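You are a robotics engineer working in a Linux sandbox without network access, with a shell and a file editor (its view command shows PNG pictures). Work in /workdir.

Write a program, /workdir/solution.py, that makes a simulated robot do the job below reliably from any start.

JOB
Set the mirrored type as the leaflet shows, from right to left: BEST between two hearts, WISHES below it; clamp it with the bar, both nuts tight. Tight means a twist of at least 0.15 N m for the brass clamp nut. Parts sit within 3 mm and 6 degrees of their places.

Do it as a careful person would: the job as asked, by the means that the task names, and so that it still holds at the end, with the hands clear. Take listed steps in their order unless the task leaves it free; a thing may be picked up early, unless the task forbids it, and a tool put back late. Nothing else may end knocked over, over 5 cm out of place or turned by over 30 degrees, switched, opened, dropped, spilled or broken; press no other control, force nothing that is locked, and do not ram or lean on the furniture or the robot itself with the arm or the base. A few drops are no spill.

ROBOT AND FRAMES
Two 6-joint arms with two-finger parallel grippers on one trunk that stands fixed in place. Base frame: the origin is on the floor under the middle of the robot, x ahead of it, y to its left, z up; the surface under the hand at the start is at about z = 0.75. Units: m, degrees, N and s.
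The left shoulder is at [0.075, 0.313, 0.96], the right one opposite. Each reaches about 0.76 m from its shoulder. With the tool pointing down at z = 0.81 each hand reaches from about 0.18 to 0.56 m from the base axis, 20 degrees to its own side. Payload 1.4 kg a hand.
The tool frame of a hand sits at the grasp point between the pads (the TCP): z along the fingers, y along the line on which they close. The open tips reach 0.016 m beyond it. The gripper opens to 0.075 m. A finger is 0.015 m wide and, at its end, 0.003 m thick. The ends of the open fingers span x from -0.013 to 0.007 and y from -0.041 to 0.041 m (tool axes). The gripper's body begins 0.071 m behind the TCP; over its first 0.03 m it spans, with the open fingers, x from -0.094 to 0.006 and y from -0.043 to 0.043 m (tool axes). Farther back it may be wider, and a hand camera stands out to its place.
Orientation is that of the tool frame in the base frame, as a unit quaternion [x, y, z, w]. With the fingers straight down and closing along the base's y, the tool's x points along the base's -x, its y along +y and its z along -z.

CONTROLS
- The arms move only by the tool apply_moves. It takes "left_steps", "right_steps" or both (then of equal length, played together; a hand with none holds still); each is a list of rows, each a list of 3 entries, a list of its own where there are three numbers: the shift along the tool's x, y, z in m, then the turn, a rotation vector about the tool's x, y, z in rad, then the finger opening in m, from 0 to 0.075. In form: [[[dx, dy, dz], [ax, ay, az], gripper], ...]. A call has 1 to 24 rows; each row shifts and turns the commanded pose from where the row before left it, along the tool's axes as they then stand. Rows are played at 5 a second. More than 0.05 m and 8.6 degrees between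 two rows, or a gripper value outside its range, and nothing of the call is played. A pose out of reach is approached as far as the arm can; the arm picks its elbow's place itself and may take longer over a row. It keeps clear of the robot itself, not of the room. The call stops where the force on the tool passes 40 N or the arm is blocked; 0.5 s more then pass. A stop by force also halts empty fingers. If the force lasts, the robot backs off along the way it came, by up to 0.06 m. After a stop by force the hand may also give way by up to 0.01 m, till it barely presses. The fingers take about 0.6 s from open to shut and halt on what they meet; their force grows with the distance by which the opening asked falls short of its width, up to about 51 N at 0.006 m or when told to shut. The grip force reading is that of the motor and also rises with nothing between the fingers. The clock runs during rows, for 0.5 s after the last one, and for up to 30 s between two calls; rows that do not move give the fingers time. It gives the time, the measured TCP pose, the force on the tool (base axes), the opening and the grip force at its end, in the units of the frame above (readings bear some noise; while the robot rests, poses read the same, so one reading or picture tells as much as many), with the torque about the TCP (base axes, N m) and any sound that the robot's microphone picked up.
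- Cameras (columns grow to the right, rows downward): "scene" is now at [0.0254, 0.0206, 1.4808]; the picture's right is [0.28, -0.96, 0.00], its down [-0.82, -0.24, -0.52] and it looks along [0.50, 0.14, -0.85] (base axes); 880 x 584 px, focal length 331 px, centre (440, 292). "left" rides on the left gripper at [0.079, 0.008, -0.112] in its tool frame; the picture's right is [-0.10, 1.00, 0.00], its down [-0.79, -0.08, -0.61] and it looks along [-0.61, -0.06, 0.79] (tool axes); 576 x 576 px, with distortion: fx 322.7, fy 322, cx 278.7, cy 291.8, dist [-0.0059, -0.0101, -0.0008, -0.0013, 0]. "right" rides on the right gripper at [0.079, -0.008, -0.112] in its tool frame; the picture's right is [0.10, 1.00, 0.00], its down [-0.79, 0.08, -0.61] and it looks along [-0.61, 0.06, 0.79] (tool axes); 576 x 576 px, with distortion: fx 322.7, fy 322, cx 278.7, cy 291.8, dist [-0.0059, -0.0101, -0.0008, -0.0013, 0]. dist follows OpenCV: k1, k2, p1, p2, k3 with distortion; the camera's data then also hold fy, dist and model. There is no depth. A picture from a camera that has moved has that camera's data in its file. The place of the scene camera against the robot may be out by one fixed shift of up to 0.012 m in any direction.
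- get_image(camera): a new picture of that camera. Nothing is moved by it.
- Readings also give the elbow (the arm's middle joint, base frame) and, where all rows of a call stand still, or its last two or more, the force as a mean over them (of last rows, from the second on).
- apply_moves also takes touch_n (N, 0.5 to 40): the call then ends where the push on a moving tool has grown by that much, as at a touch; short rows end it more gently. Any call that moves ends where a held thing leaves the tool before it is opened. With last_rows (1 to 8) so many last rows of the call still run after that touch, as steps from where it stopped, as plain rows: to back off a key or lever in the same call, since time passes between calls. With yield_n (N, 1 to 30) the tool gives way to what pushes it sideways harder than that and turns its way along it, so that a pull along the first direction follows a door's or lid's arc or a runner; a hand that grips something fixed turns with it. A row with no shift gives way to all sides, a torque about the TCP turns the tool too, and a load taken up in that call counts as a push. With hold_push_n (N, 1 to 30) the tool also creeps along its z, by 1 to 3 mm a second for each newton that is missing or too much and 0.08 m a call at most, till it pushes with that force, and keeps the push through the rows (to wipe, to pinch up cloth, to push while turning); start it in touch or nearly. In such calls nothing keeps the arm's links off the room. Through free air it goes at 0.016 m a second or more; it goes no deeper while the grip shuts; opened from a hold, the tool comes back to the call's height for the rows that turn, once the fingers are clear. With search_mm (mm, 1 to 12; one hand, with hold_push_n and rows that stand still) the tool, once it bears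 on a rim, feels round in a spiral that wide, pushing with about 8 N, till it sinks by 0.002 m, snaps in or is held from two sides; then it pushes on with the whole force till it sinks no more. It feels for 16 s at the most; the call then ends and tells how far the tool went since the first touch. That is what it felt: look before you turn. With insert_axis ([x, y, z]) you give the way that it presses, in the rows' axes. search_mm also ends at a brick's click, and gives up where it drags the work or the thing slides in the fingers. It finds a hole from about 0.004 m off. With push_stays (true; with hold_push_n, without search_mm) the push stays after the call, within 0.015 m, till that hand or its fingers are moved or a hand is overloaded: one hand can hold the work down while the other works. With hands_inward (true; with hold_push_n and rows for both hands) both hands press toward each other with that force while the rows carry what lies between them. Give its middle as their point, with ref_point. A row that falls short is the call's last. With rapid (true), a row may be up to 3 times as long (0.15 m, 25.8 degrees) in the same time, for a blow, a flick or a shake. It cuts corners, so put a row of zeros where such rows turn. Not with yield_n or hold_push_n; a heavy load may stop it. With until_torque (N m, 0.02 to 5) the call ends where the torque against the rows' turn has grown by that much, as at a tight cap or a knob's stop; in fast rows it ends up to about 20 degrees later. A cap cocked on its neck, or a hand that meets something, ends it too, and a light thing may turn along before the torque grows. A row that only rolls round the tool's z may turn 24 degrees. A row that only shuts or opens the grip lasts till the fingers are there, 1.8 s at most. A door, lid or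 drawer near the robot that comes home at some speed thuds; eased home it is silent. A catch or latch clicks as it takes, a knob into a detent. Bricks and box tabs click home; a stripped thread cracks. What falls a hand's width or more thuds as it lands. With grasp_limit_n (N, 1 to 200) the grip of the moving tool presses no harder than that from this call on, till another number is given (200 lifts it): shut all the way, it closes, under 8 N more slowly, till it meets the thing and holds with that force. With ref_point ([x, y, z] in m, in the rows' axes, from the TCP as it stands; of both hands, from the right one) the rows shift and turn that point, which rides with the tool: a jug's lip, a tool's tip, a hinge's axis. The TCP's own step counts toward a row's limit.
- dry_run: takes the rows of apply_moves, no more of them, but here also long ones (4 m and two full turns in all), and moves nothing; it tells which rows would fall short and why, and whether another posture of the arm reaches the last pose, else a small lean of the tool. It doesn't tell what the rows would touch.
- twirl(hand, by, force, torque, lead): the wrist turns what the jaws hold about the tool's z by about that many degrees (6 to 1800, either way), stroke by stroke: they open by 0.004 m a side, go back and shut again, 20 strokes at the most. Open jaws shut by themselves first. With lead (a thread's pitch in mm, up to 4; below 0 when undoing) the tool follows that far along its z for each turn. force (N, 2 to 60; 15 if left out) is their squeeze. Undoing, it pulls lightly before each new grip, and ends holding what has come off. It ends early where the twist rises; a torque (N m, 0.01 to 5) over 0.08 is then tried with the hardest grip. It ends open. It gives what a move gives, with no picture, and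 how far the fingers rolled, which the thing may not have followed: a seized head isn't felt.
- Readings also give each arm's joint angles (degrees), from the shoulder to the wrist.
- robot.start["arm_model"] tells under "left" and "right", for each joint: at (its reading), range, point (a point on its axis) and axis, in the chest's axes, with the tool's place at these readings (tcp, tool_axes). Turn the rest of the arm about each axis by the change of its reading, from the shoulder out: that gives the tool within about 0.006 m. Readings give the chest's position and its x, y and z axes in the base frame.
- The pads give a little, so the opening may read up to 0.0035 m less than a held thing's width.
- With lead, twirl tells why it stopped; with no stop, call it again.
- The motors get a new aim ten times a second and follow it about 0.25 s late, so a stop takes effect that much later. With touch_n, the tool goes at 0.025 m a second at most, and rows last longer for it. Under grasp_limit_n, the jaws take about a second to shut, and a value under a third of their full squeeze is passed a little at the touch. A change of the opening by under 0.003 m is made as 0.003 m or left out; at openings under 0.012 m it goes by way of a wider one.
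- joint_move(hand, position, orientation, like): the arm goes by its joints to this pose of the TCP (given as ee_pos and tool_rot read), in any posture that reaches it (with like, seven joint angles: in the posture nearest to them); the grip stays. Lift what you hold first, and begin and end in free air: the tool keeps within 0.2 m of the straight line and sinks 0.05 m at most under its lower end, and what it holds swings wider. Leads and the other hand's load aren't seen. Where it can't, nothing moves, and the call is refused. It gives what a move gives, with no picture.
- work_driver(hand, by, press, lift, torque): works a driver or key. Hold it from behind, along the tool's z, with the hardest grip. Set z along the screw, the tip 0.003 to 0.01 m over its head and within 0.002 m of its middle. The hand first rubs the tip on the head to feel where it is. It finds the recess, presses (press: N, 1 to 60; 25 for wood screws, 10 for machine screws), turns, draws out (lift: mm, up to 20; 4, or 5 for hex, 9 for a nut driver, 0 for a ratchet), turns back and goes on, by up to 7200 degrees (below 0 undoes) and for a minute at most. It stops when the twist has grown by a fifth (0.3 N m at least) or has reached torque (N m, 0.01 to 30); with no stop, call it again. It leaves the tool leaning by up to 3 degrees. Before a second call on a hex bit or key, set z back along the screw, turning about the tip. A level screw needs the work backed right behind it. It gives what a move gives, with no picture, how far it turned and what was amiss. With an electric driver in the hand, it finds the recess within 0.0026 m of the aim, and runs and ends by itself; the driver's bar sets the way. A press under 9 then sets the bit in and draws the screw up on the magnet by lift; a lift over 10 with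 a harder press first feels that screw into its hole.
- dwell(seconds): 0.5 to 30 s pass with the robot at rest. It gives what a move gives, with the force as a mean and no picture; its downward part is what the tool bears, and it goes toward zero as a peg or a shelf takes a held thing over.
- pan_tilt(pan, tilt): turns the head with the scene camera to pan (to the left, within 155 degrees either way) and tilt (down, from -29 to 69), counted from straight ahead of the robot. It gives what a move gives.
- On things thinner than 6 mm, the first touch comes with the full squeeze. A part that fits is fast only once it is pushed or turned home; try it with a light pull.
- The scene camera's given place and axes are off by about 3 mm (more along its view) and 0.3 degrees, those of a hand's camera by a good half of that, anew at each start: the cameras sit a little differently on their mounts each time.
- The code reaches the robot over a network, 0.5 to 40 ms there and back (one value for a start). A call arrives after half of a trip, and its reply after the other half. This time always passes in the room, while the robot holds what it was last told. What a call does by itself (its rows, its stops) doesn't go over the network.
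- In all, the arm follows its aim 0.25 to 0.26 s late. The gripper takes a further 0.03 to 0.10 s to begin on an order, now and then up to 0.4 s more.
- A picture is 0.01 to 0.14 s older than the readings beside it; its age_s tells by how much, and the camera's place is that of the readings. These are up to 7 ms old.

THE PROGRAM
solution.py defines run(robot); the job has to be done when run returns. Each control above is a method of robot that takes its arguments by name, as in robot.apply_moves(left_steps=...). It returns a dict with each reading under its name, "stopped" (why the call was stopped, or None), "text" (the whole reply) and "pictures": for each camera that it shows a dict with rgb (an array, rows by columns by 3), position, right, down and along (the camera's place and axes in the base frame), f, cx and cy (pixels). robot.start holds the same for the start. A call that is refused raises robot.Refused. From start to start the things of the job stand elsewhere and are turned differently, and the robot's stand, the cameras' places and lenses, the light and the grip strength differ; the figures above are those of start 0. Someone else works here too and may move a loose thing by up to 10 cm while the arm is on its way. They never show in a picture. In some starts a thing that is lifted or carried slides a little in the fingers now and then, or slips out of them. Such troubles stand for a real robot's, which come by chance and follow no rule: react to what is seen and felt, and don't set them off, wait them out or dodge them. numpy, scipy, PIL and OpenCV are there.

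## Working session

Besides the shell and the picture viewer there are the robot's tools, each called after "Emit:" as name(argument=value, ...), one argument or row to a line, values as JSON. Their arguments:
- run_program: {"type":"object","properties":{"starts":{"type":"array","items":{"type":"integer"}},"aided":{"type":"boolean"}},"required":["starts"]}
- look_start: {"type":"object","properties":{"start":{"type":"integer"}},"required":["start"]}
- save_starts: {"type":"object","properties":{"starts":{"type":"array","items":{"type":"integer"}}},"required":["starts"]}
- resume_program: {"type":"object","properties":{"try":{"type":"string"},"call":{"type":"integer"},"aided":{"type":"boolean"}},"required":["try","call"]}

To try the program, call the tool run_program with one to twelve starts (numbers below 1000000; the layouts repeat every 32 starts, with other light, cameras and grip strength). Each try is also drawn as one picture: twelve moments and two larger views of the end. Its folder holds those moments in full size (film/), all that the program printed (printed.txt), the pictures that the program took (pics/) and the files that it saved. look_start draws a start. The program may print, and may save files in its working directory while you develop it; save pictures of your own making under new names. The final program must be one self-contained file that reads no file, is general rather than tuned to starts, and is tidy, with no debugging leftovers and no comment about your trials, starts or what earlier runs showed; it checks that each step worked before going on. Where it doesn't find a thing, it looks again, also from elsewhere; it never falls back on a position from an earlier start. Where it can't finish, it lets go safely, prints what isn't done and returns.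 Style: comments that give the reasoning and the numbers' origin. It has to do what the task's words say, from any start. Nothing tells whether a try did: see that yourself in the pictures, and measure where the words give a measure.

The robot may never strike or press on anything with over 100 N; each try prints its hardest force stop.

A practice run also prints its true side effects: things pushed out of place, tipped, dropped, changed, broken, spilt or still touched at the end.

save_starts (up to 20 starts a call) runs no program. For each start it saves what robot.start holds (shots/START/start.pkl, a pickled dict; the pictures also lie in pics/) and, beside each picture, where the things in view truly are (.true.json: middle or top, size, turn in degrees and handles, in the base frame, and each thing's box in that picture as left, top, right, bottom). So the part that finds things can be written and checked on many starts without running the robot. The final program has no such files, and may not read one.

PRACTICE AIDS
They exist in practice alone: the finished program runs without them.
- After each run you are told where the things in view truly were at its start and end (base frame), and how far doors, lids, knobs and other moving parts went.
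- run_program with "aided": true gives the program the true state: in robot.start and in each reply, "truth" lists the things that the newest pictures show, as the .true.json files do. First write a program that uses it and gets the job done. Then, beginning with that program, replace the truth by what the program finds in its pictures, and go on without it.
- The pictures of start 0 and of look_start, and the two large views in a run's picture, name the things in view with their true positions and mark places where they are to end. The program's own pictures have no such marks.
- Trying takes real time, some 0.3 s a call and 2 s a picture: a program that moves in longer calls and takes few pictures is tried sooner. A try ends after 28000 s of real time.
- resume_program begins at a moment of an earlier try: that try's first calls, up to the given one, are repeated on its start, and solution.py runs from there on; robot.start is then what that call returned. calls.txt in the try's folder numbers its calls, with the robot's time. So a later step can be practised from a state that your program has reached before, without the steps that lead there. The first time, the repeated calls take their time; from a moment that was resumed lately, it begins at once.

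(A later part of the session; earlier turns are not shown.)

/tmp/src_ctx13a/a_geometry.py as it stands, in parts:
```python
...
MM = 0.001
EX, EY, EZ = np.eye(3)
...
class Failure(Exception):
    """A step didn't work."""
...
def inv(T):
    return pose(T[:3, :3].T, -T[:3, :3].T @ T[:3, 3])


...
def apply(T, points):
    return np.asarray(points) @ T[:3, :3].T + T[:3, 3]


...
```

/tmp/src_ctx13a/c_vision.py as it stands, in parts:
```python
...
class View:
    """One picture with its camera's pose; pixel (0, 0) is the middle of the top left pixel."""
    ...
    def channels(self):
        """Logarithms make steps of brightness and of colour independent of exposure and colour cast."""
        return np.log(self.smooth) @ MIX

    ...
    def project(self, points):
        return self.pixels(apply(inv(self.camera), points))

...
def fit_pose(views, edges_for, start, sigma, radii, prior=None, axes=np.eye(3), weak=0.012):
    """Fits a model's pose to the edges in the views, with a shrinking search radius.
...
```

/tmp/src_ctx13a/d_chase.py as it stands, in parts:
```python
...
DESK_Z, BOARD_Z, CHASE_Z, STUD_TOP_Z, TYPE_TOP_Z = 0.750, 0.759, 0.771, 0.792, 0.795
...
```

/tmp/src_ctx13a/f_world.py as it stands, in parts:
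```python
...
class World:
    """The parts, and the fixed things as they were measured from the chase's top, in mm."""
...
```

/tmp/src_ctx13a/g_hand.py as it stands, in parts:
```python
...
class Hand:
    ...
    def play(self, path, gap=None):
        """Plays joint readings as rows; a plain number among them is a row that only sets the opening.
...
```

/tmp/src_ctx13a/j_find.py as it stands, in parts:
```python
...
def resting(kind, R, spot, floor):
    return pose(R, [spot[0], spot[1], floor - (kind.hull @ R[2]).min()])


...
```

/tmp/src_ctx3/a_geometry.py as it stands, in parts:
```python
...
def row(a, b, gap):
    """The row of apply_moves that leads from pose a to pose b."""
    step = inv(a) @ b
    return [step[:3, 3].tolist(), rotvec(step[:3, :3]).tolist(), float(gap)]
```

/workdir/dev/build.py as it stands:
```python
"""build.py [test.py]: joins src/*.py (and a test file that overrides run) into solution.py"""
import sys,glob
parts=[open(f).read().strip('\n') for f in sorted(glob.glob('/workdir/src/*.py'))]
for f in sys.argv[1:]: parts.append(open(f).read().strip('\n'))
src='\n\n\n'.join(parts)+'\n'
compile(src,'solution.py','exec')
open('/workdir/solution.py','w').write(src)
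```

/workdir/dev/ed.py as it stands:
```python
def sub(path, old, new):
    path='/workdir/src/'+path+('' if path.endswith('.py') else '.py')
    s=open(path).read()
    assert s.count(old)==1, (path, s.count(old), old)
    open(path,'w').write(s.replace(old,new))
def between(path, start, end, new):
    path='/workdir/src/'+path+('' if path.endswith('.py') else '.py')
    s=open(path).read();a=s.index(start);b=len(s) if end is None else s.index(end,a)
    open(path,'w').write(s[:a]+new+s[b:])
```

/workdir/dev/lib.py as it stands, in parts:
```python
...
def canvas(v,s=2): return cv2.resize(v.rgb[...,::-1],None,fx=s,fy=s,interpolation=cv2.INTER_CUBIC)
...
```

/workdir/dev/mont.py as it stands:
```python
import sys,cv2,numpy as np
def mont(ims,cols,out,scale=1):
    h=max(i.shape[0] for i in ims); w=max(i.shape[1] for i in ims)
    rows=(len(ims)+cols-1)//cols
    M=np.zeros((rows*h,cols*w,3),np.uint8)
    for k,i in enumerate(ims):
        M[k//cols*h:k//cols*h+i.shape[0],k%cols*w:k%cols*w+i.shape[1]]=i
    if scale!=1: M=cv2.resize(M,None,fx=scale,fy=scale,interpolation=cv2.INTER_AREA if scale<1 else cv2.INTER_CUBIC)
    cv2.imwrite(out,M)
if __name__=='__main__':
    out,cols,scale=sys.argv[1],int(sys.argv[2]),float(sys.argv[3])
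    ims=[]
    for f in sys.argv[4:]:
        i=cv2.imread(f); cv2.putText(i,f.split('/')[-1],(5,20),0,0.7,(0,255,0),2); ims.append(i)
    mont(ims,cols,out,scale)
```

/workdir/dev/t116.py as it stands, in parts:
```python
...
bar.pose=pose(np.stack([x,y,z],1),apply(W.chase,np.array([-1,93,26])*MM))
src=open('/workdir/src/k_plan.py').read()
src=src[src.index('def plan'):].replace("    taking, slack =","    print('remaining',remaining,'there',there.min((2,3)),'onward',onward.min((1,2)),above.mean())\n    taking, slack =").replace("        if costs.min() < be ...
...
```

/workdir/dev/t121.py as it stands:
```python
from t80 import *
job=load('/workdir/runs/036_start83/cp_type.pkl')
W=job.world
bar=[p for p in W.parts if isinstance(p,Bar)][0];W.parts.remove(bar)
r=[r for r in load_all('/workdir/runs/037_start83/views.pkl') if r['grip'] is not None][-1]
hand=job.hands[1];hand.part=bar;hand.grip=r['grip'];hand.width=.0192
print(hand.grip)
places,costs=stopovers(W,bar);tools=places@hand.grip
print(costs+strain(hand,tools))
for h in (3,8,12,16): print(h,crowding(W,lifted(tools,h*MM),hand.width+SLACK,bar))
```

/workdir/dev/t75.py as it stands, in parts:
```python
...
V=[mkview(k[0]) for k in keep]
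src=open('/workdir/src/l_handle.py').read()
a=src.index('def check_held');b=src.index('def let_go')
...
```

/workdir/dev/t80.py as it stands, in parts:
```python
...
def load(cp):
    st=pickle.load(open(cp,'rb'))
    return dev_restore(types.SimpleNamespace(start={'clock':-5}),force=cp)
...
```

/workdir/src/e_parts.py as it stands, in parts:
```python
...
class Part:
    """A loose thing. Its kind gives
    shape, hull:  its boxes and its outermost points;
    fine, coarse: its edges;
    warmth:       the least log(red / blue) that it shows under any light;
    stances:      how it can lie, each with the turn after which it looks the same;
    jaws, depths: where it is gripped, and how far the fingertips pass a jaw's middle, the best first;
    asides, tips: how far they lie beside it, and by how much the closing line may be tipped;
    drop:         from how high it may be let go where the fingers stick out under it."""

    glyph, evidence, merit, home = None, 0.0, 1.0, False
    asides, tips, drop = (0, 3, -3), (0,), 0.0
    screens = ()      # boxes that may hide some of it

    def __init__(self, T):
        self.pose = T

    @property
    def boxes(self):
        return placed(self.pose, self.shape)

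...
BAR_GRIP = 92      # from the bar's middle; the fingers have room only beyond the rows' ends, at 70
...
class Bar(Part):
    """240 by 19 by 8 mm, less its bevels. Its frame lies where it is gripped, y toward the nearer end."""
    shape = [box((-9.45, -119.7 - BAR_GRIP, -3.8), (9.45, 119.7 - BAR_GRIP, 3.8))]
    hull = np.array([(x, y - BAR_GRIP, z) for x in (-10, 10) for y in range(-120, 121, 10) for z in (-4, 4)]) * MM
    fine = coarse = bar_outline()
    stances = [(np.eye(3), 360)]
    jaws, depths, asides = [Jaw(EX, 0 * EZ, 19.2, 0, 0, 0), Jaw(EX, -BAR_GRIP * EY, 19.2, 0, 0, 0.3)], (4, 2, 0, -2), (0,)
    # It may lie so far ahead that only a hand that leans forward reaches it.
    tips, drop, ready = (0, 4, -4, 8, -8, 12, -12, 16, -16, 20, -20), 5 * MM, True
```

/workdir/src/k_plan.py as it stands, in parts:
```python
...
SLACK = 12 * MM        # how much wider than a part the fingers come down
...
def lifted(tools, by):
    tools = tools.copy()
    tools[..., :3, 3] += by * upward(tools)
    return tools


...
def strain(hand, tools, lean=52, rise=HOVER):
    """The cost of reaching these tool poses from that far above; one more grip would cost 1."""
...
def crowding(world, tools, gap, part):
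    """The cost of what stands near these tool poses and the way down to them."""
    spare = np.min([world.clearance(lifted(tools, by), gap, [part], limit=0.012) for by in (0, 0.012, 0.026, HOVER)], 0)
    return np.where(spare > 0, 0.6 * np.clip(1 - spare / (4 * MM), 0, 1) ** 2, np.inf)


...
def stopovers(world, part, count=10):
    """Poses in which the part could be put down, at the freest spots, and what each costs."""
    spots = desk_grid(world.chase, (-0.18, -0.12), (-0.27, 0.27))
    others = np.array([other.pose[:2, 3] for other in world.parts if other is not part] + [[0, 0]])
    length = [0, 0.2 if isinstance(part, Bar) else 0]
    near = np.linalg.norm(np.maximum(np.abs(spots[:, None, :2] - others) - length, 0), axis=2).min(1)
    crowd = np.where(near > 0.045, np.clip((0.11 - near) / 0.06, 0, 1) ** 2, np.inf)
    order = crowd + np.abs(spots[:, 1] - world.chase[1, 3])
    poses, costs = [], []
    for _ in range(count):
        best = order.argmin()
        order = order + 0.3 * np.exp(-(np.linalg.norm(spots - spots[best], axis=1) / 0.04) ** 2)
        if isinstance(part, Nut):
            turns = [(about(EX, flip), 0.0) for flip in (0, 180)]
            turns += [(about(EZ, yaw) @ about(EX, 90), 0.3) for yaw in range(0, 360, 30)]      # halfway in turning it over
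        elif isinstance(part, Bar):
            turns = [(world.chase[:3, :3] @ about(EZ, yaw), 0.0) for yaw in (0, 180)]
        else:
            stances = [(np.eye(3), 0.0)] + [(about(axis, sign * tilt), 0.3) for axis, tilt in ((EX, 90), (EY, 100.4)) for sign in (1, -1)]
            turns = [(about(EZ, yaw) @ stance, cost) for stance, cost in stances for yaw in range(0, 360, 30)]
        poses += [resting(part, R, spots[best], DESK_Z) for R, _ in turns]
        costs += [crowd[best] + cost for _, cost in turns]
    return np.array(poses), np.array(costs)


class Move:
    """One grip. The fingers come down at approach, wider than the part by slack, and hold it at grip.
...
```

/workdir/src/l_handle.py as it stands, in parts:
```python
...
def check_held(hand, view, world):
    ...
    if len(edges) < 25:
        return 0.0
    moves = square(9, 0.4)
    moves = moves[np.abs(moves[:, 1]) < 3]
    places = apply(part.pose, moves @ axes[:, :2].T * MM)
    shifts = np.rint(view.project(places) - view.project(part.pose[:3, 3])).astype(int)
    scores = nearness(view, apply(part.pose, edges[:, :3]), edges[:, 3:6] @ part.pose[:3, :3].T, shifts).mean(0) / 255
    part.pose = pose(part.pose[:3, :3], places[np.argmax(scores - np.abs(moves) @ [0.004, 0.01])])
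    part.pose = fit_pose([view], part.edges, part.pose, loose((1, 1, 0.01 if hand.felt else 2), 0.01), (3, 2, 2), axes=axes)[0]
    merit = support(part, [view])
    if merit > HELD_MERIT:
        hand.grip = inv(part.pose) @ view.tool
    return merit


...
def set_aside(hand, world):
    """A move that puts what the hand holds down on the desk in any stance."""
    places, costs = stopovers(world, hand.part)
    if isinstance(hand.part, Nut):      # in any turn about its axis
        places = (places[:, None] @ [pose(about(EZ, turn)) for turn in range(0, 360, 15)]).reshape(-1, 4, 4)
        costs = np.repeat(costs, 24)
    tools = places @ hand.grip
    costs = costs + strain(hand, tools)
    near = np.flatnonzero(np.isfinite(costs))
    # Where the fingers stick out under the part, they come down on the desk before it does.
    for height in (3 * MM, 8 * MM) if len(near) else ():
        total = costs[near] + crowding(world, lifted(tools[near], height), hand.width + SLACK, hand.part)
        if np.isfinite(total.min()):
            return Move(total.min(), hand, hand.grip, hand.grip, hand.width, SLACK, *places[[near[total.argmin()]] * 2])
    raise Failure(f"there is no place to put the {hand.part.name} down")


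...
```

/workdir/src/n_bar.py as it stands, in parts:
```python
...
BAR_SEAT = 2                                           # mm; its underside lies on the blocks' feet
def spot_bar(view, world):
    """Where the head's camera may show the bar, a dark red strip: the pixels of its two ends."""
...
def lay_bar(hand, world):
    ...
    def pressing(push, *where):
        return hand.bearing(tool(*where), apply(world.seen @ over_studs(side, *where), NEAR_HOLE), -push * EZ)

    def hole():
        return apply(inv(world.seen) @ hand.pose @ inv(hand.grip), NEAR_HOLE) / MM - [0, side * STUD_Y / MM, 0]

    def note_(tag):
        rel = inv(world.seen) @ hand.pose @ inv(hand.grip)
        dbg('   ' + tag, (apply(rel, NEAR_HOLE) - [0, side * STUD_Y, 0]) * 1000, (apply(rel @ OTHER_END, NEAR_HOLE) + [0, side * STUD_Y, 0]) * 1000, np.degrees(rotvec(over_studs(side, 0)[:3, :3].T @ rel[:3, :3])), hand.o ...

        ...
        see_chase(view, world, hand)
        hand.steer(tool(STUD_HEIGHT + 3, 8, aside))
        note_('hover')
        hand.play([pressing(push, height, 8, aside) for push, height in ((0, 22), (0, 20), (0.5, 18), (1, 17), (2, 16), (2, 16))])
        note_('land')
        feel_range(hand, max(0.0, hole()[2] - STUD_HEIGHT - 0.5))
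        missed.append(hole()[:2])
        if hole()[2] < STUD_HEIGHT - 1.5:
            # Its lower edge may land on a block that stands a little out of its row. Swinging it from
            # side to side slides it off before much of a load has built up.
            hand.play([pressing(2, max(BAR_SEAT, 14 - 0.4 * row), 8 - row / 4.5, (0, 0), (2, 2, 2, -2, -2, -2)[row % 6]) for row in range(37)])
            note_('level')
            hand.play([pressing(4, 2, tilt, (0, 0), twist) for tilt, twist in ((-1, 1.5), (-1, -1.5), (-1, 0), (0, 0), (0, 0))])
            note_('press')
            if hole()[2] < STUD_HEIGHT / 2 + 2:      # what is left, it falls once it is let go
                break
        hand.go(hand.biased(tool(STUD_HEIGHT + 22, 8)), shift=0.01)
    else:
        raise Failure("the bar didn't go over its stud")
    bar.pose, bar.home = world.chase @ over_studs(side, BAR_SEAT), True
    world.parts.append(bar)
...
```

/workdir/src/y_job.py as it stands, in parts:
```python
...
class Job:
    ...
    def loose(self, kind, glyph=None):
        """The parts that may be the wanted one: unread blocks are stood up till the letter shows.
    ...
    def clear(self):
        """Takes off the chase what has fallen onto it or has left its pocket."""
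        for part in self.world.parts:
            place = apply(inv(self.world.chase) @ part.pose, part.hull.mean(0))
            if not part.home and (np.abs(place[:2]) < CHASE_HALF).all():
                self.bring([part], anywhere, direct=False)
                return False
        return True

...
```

```bash
cd /workdir/dev; python3 - <<'E'
from ed import *
sub('k_plan.py','length = [0, 0.2 if isinstance(part, Bar) else 0]','length = [0, 0.12 if isinstance(part, Bar) else 0]')
sub('k_plan.py','''        poses += [resting(part, R, spots[best], DESK_Z) for R, _ in turns]
''','''        poses += [resting(part, R, spots[best] - R @ part.middle, DESK_Z) for R, _ in turns]
''')
sub('e_parts.py','''    asides, tips, drop = (0, 3, -3), (0,), 0.0
''','''    asides, tips, drop, swivel, middle = (0, 3, -3), (0,), 0.0, 0.01, np.zeros(3)
''')
sub('e_parts.py','''    drop:         from how high it may be let go where the fingers stick out under it."""
''','''    drop:         from how high it may be let go where the fingers stick out under it;
    swivel:       by how many degrees a picture may correct its turn in the fingers;
    middle:       where that lies in its frame."""
''')
sub('e_parts.py','''    tips, drop, ready = (0, 4, -4, 8, -8, 12, -12, 16, -16, 20, -20), 5 * MM, True
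''','''    tips, drop = (0, 4, -4, 8, -8, 12, -12, 16, -16, 20, -20), 5 * MM
    swivel, middle, ready = 1.0, -BAR_GRIP * MM * EY, True
''')
sub('y_job.py','part.hull.mean(0))','part.middle)')
sub('l_handle.py','''loose((1, 1, 0.01 if hand.felt else 2), 0.01), (3, 2, 2), axes=axes)[0]''','''sigma, (3, 2, 2), axes=axes)[0]''')
sub('l_handle.py','''    part.pose = fit_pose([view], part.edges, part.pose, sigma''','''    sigma = loose((1, 1, 0.01 if hand.felt else 2), (0.01, 0.01, part.swivel))
    part.pose = fit_pose([view], part.edges, part.pose, sigma''')
sub('l_handle.py','''    tools = places @ hand.grip
    costs = costs + strain(hand, tools)
''','''    # Failing all that, it is put down just as it is held, and may tumble.
    R = (hand.pose @ inv(hand.grip))[:3, :3]
    tumbles = [resting(hand.part, R, apply(T, hand.part.middle) - R @ hand.part.middle, DESK_Z) for T in places]
    places, costs = np.concatenate([places, tumbles]), np.append(costs, costs + 3)
    tools = places @ hand.grip
    costs = costs + strain(hand, tools)
''')
sub('l_handle.py','for height in (3 * MM, 8 * MM) if','for height in (3 * MM, 8 * MM, 14 * MM) if')
between('n_bar.py','            # Its lower edge may land','            note_(\'level\')','''            # The hand stays where the stud has drawn it, as a side load would turn the bar onto a row.
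            aside = hole()[:2]
            hand.play([pressing(2, max(BAR_SEAT, 2 * tilt), tilt, aside) for tilt in (*np.arange(7, 0, -0.5), 0, 0)])
''')
sub('n_bar.py','pressing(4, 2, tilt, (0, 0), twist)','pressing(4, BAR_SEAT, tilt, aside, twist)')
E
grep -n "near = np.flat" -B8 -A10 ../src/l_handle.py; cd ..; python3 dev/build.py dev/devlog.py dev/x_main.py dev/x_bar2.py
```

```text
145-        places = (places[:, None] @ [pose(about(EZ, turn)) for turn in range(0, 360, 15)]).reshape(-1, 4, 4)
146-        costs = np.repeat(costs, 24)
147-    # Failing all that, it is put down just as it is held, and may tumble.
148-    R = (hand.pose @ inv(hand.grip))[:3, :3]
149-    tumbles = [resting(hand.part, R, apply(T, hand.part.middle) - R @ hand.part.middle, DESK_Z) for T in places]
150-    places, costs = np.concatenate([places, tumbles]), np.append(costs, costs + 3)
151-    tools = places @ hand.grip
152-    costs = costs + strain(hand, tools)
153:    near = np.flatnonzero(np.isfinite(costs))
154-    # Where the fingers stick out under the part, they come down on the desk before it does.
155-    for height in (3 * MM, 8 * MM, 14 * MM) if len(near) else ():
156-        total = costs[near] + crowding(world, lifted(tools[near], height), hand.width + SLACK, hand.part)
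157-        if np.isfinite(total.min()):
158-            return Move(total.min(), hand, hand.grip, hand.grip, hand.width, SLACK, *places[[near[total.argmin()]] * 2])
159-    raise Failure(f"there is no place to put the {hand.part.name} down")
160-
161-
162-def put_down(move, world):
163-    hand, part = move.hand, move.hand.part
```

```bash
cd /workdir/dev; python3 - <<'E'
from ed import *
between('l_handle.py','''    places, costs = np.concatenate([places, tumbles])''','''def put_down''','''    places, costs = np.concatenate([places, tumbles]), np.append(costs, costs + 5)
    tools = places @ hand.grip
    costs = costs + strain(hand, tools)
    near = np.isfinite(costs)
    if near.any():      # where the fingers stick out under the part, they come down on the desk before it does
        costs[near] += np.min([0.3 * height + crowding(world, lifted(tools[near], height * MM), hand.width + SLACK, hand.part)
                               for height in (3, 8, 14)], 0)
    if not np.isfinite(costs.min()):
        raise Failure(f"there is no place to put the {hand.part.name} down")
    return Move(costs.min(), hand, hand.grip, hand.grip, hand.width, SLACK, places[costs.argmin()], places[costs.argmin()])


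''')
E
cat >> t121.py <<'E'
hand.reply={'right_ee_pos':[.5,-.1,.83],'right_tool_rot':Rotation.from_matrix(r['tool'][:3,:3]).as_quat()}
t=time.time();m=set_aside(hand,W);print(m.cost,m.stopover,time.time()-t)
E
python3 t121.py | tail -5;  cd ..; python3 dev/build.py dev/devlog.py dev/x_main.py dev/x_bar2.py
```

```text
16 [0. 0. 0. 0. 0. 0. 0. 0. 0. 0. 0. 0. 0. 0. 0. 0. 0. 0. 0. 0.]
2.5741203871468388 [[-1.   -0.    0.    0.38]
 [ 0.   -1.    0.   -0.16]
 [ 0.    0.    1.    0.75]
 [ 0.    0.    0.    1.  ]] 0.030409574508666992
```

Emit:
resume_program(
  try="036_start83",
  call=719,
  aided=true,
)

```text
start 83: the program ran to its end; ended at 1641 s after 484 calls; force stops 0; side effects: none; picture: runs/038_start83/film.png
truly, at the start (base frame, m): heart type block middle [0.444, 0.264, 0.774], turned -134.0 degrees; letter b type block middle [0.596, -0.172, 0.774], turned 32.0 degrees; letter e type block middle [0.549, 0.223, 0.774], turned 21.0 degrees; letter s type block middle [0.537, -0.179, 0.774], turned 53.0 degrees; heart type block middle [0.603, -0.243, 0.774], turned 159.0 degrees; letter w type block middle [0.463, 0.342, 0.76], turned 68.0 degrees; letter i type block middle [0.395, -0.179, 0.765], turned 172.0 degrees; letter s type block middle [0.531, -0.376, 0.764], turned 6.0 degrees; letter h type block middle [0.458, -0.321, 0.774], turned 141.0 degrees; letter e type block middle [0.599, 0.17, 0.774], turned -90.0 degrees; letter s type block middle [0.419, 0.206, 0.76], turned 170.0 degrees; clamp bar middle [0.601, -0.01, 0.771], turned -90.0 degrees; brass clamp nut middle [0.577, -0.352, 0.762], turned -4.0 degrees; brass clamp nut middle [0.379, -0.284, 0.755], turned -105.0 degrees; letter n type block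 middle [0.479, 0.17, 0.774], turned -90.0 degrees; letter f type block middle [0.539, 0.17, 0.774], turned -90.0 degrees
truly, at the end (base frame, m): heart type block middle [0.526, 0.051, 0.78], turned -90.0 degrees; letter b type block middle [0.526, -0.045, 0.78], turned -90.0 degrees; letter e type block middle [0.526, -0.021, 0.78], turned -90.0 degrees; letter s type block middle [0.526, 0.003, 0.78], turned -90.0 degrees; letter t type block middle [0.526, 0.027, 0.78], turned -90.0 degrees; heart type block middle [0.526, -0.069, 0.78], turned -90.0 degrees; letter w type block middle [0.482, -0.069, 0.78], turned -89.0 degrees; letter i type block middle [0.482, -0.045, 0.78], turned -89.0 degrees; letter s type block middle [0.482, -0.021, 0.78], turned -90.0 degrees; letter h type block middle [0.482, 0.003, 0.78], turned -90.0 degrees; letter e type block middle [0.482, 0.027, 0.78], turned -90.0 degrees; letter s type block middle [0.482, 0.051, 0.78], turned -90.0 degrees; clamp bar middle [0.49, -0.005, 0.799], turned -86.0 degrees; brass clamp nut middle [0.577, -0.352, 0.762], turned -4.0 degrees; brass clamp nut middle [0.379, -0.284, 0.755], turned -105.0 degrees; letter a type block middle [0.539, 0.28, 0.774], turned -90.0 degrees
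GAVE UP no I was found
```

```bash
cd /workdir; grep -v "chase \[" runs/038_start83/dev.txt | cut -c1-200
```

```text
restored /workdir/runs/036_start83/cp_type.pkl
## bar right cost 2.21 at [ 97. -91.   1.] up [-0.  0.  1.] z [ 0.49  0.14 -0.86] w 19.2 home t=944
   reached [-0.92  0.06  1.23]
   took 0.85 [ 3.34 -2.54  0.3 ] 0.3 0.0201
   STOP stopped in row 1 (right hand): the held thing left the tool; the commanded pose is now the measured one [-0.02, -0.03, 0.02] 
   FAIL: the right hand was stopped: stopped in row 1 (right hand): the held thing left the tool; the commanded pose is now the measured one
   bar 0.83 [96.75 91.72  0.18] [ 0.03  1.   -0.  ] [-0.  0.  1.]
## bar right cost 2.14 at [ 92. -92.   0.] up [-0.  0.  1.] z [ 0.49  0.14 -0.86] w 19.2 home t=991
   reached [-0.08 -0.17  0.41]
   took 0.84 [ 0.33  0.67 -1.77] 0.4 0.019
   held 0.7555965437022277
   hover [ 0.15 -0.42 24.61] [ 0.57 -2.58 55.13] [-8.12 -0.01 -0.11] 0.0186 [([-2, -1, 41], 12, -90.0)]
   land [ 1.64  0.   14.73] [ 1.14 -2.12 44.91] [-8.03  0.46  0.1 ] 0.0186 [([-1, 0, 32], 12, -90.0)]
   level [0.5  2.21 5.78] [-0.15  2.04 14.43] [-2.29 -0.29  0.18] 0.0186 [([-1, 1, 13], 8, -90.0)]
   press [0.33 1.96 5.62] [-0.75  1.91  9.9 ] [-1.14 -0.07  0.29] 0.0186 [([-1, 1, 11], 8, -90.0)]
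CYCLE r [([-1, 1, 11], 8, -90.0)]
## bar right cost 2.26 at [ 96. -92.   0.] up [ 0. -0.  1.] z [ 0.5   0.14 -0.86] w 19.2 home t=1029
   reached [-0.26 -1.06 -0.5 ]
   took 0.85 [ 0.46  0.79 -0.19] 0.3 0.019
   held 0.754170820870722
   hover [-1.09 -0.27 24.03] [-1.2  -2.62 55.78] [-8.45 -0.15  0.04] 0.019 [([-4, -1, 42], 9, -90.0)]
   land [ 1.22  0.64 14.78] [ 0.89 -1.36 44.08] [-7.8   0.2   0.07] 0.019 [([-1, 0, 31], 9, -90.0)]
   level [1.26 1.84 4.09] [ 2.    1.61 14.17] [-2.68 -0.7  -0.18] 0.019 [([0, 1, 16], 6, -90.0)]
   press [1.   1.73 4.27] [0.69 1.72 6.07] [-0.48 -0.42  0.08] 0.019 [([0, 1, 13], 5, -90.0)]
CYCLE r [([0, 1, 13], 5, -90.0)]
## bar right cost 2.20 at [ 93. -91.   1.] up [-0.  0.  1.] z [ 0.5   0.14 -0.86] w 19.2 home t=1062
   reached [-0.28  0.52  0.38]
   STOP stopped in row 3 (right hand): the held thing left the tool; the commanded pose is now the measured one [0.01, -0.01, -0.01] 
   FAIL: the right hand was stopped: stopped in row 3 (right hand): the held thing left the tool; the commanded pose is now the measured one
   bar 0.84 [84.86 93.04  0.26] [-0.03  1.   -0.  ] [-0.  0.  1.]
## bar right cost 2.16 at [ 90. -91.   1.] up [-0.  0.  1.] z [ 0.49  0.14 -0.86] w 19.2 home t=1102
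   reached [0.15 1.28 0.39]
   took 0.83 [ 1.66  0.44 -1.12] 0.1 0.019
   held 0.7726347009392004
   hover [ 0.51 -0.31 23.92] [ 1.41 -2.55 54.94] [-8.26 -0.33 -0.22] 0.019 [([-1, -2, 40], 9, -90.0)]
   land [ 0.48  0.77 13.1 ] [ 0.14 -1.22 42.37] [-7.79  0.43  0.06] 0.019 [([-1, 0, 29], 8, -90.0)]
   level [0.15 1.74 3.64] [0.62 1.66 9.49] [-1.55 -0.04 -0.12] 0.019 [([-1, 1, 8], 3, -90.0)]
   press [-0.01  1.58  4.1 ] [0.81 1.57 5.94] [-0.49  0.36 -0.22] 0.019 [([-1, 2, 7], 2, -90.0)]
CYCLE r [([-1, 2, 7], 2, -90.0)]
## bar right cost 2.21 at [ 95. -92.   1.] up [ 0. -0.  1.] z [ 0.5   0.14 -0.86] w 19.2 home t=1139
   reached [ 0.46  0.08 -0.2 ]
   took 0.83 [ 1.67  0.43 -0.83] 0.1 0.019
   held 0.7709771241830078
   hover [-0.28 -0.05 24.35] [-0.15 -2.25 55.08] [-8.18 -0.22 -0.02] 0.019 [([-2, -1, 41], 8, -90.0)]
   land [ 0.53  0.64 12.56] [ 0.58 -1.42 42.37] [-7.93  0.04 -0.02] 0.019 [([-1, 0, 28], 8, -90.0)]
   level [-0.17  2.56  3.5 ] [-1.38  2.49  8.7 ] [-1.38 -0.27  0.32] 0.019 [([-1, 1, 8], 2, -90.0)]
   press [0.24 0.51 3.39] [0.54 0.49 6.17] [-0.74 -0.19 -0.08] 0.019 [([-1, 1, 7], 2, -90.0)]
CYCLE s [([-1, 1, 7], 2, -90.0)]
## bar right cost 2.36 at [-121. -152.  -17.] up [-0. -0.  1.] z [ 0.34  0.   -0.94] w 19.2 home t=1172
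   reached [-0.72  0.57  0.2 ]
   took 0.82 [ 1.53  0.82 -1.08] 0.3 0.0186
   held 0.7735246293639407
   hover [-0.07  1.51 23.55] [ 0.04 -0.57 53.46] [-7.96 -0.21 -0.02] 0.0186 [([-3, 0, 41], 8, -90.0)]
   land [ 0.22  0.15 22.58] [ 0.12 -2.11 53.71] [-8.29  0.13  0.02] 0.0186 [([-4, 0, 41], 9, -90.0)]
   held 0.7725490196078431
   hover [-0.36 -0.89 24.77] [-0.02 -3.13 55.81] [-8.26 -0.02 -0.09] 0.0186 [([-5, -1, 43], 8, -90.0)]
   land [ 2.32 -1.24 14.2 ] [ 1.65 -3.21 43.35] [-7.76  0.52  0.14] 0.0186 [([-2, 0, 31], 8, -90.0)]
   level [ 2.17 -0.32  3.14] [ 1.84 -0.38  8.09] [-1.31 -0.24  0.09] 0.0186 [([-1, 0, 21], 8, -90.0)]
   press [ 2.96 -2.32  3.36] [ 2.8  -2.32  3.92] [-0.15 -0.07  0.04] 0.0186 [([-1, 0, 21], 8, -90.0)]
CYCLE r [([-1, 0, 21], 8, -90.0)]
## bar right cost 2.25 at [-182. -153.  -16.] up [-0.  0.  1.] z [ 0.34  0.   -0.94] w 19.2 home t=1210
   reached [-0.12 -1.59  0.19]
   took 0.86 [0.25 0.88 0.31] 0.6 0.0182
   held 0.7635537046677089
   hover [ 1.17  0.23 24.25] [ 1.43 -1.96 54.93] [-8.17  0.01 -0.07] 0.0182 [([-2, -1, 42], 8, -90.0)]
   land [ 0.96  2.05 13.84] [ 0.63 -0.11 44.27] [-8.1   0.11  0.08] 0.0182 [([-1, 0, 31], 8, -90.0)]
   level [0.24 2.87 2.16] [0.97 2.82 6.82] [-1.24 -0.25 -0.19] 0.0182 [([-1, 1, 7], 1, -90.0)]
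   press [0.26 2.9  1.62] [0.72 2.89 3.84] [-0.59 -0.23 -0.12] 0.0182 [([-1, 1, 8], 2, -90.0)]
CYCLE d [([-1, 1, 8], 2, -90.0)]
DROPPED from [ -9.46 -90.1   43.61] [([-15, 5, 28], 0, -86.0)]
   test: dropped
   misses 0:0.4 1:0.3 2:0.2 3:0.3 4:0.4 5:0.5 6:0.6 7:9.0 8:9.0 9:9.0 10:9.0 11:9.0
   displaced I block 7 0.00 [-0.29 -0.11 -0.06] [0.47 0.6  0.71]
   displaced S block 8 0.60 [-0.53 -1.35  0.37] [ 0.09 -0.08 -0.23]
   displaced H block 9 0.56 [-0.44 -1.35  0.41] [ 0.09 -0.08 -0.23]
   displaced E block 10 0.00 [-0.19  0.08 -0.01] [0.26 0.43 0.45]
   displaced S block 11 0.00 [-0.23 -0.03  0.07] [-0.02  0.51  0.41]
   found []
   found []
   bar 0.57 [-57.69 304.57 -17.04] [0. 1. 0.] [-0. -0.  1.]
   found []
   found []
   found []
   found []
>> GAVE UP no I was found
```

```bash
cd /workdir/dev; ls ../runs/038_start83/pics/*scene.png; cat > t122.py <<'E'
from lib import *
from PIL import Image
def scene(path):
    j=json.load(open(path[:-4]+'.json'));j['rgb']=np.array(Image.open(path).convert('RGB'));v=View(j);v.rgb=j['rgb'];return v
if __name__=='__main__':
    run='038_start83'
    C=pickle.load(open(f'/workdir/runs/{run}/C.pkl','rb'))['C'];W=World(C)
    v=scene(sorted(glob.glob(f'/workdir/runs/{run}/pics/*scene.png'))[-1])
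    e=spot_bar(v,W);im=canvas(v,2)
    for p in e: cv2.circle(im,tuple(np.rint(p*2).astype(int).tolist()),4,(0,255,0),1)
    c=np.rint(v.project(C[:3,3])*2).astype(int);sl=np.s_[c[1]-220:c[1]+220,c[0]-400:c[0]+400]
    red=cv2.resize(np.clip(v.channels[...,2]*250,0,255).astype(np.uint8),None,fx=2,fy=2)
    cv2.imwrite('/tmp/a.png',np.hstack([im[sl],cv2.cvtColor(red,cv2.COLOR_GRAY2BGR)[sl]]))
E
python3 t122.py
```

```text
../runs/038_start83/pics/1064_scene.png
../runs/038_start83/pics/791_scene.png
../runs/038_start83/pics/880_scene.png
```

View /tmp/a.png

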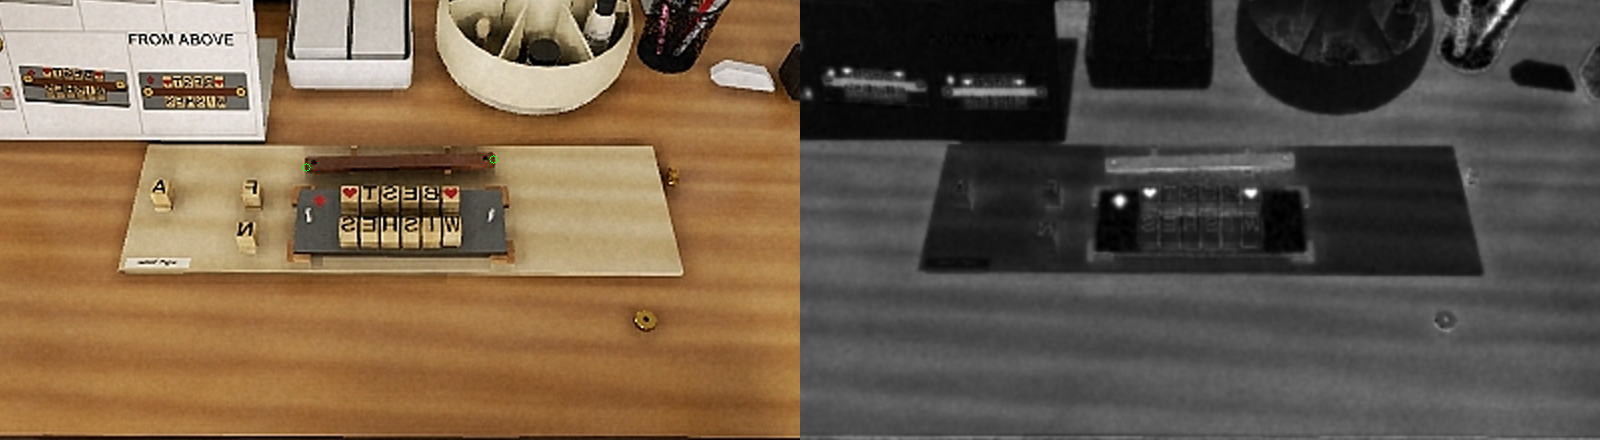

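```bash
cd /workdir && wc -l src/*.py
```

```text
   143 src/a_geometry.py
    73 src/b_shapes.py
   228 src/c_vision.py
    39 src/d_chase.py
   179 src/e_parts.py
    58 src/f_world.py
   268 src/g_hand.py
    57 src/h_setup.py
    41 src/i_survey.py
   295 src/j_find.py
   180 src/k_plan.py
   174 src/l_handle.py
   204 src/m_type.py
   121 src/n_bar.py
   192 src/o_nuts.py
   331 src/y_job.py
    15 src/z_run.py
  2598 total
```

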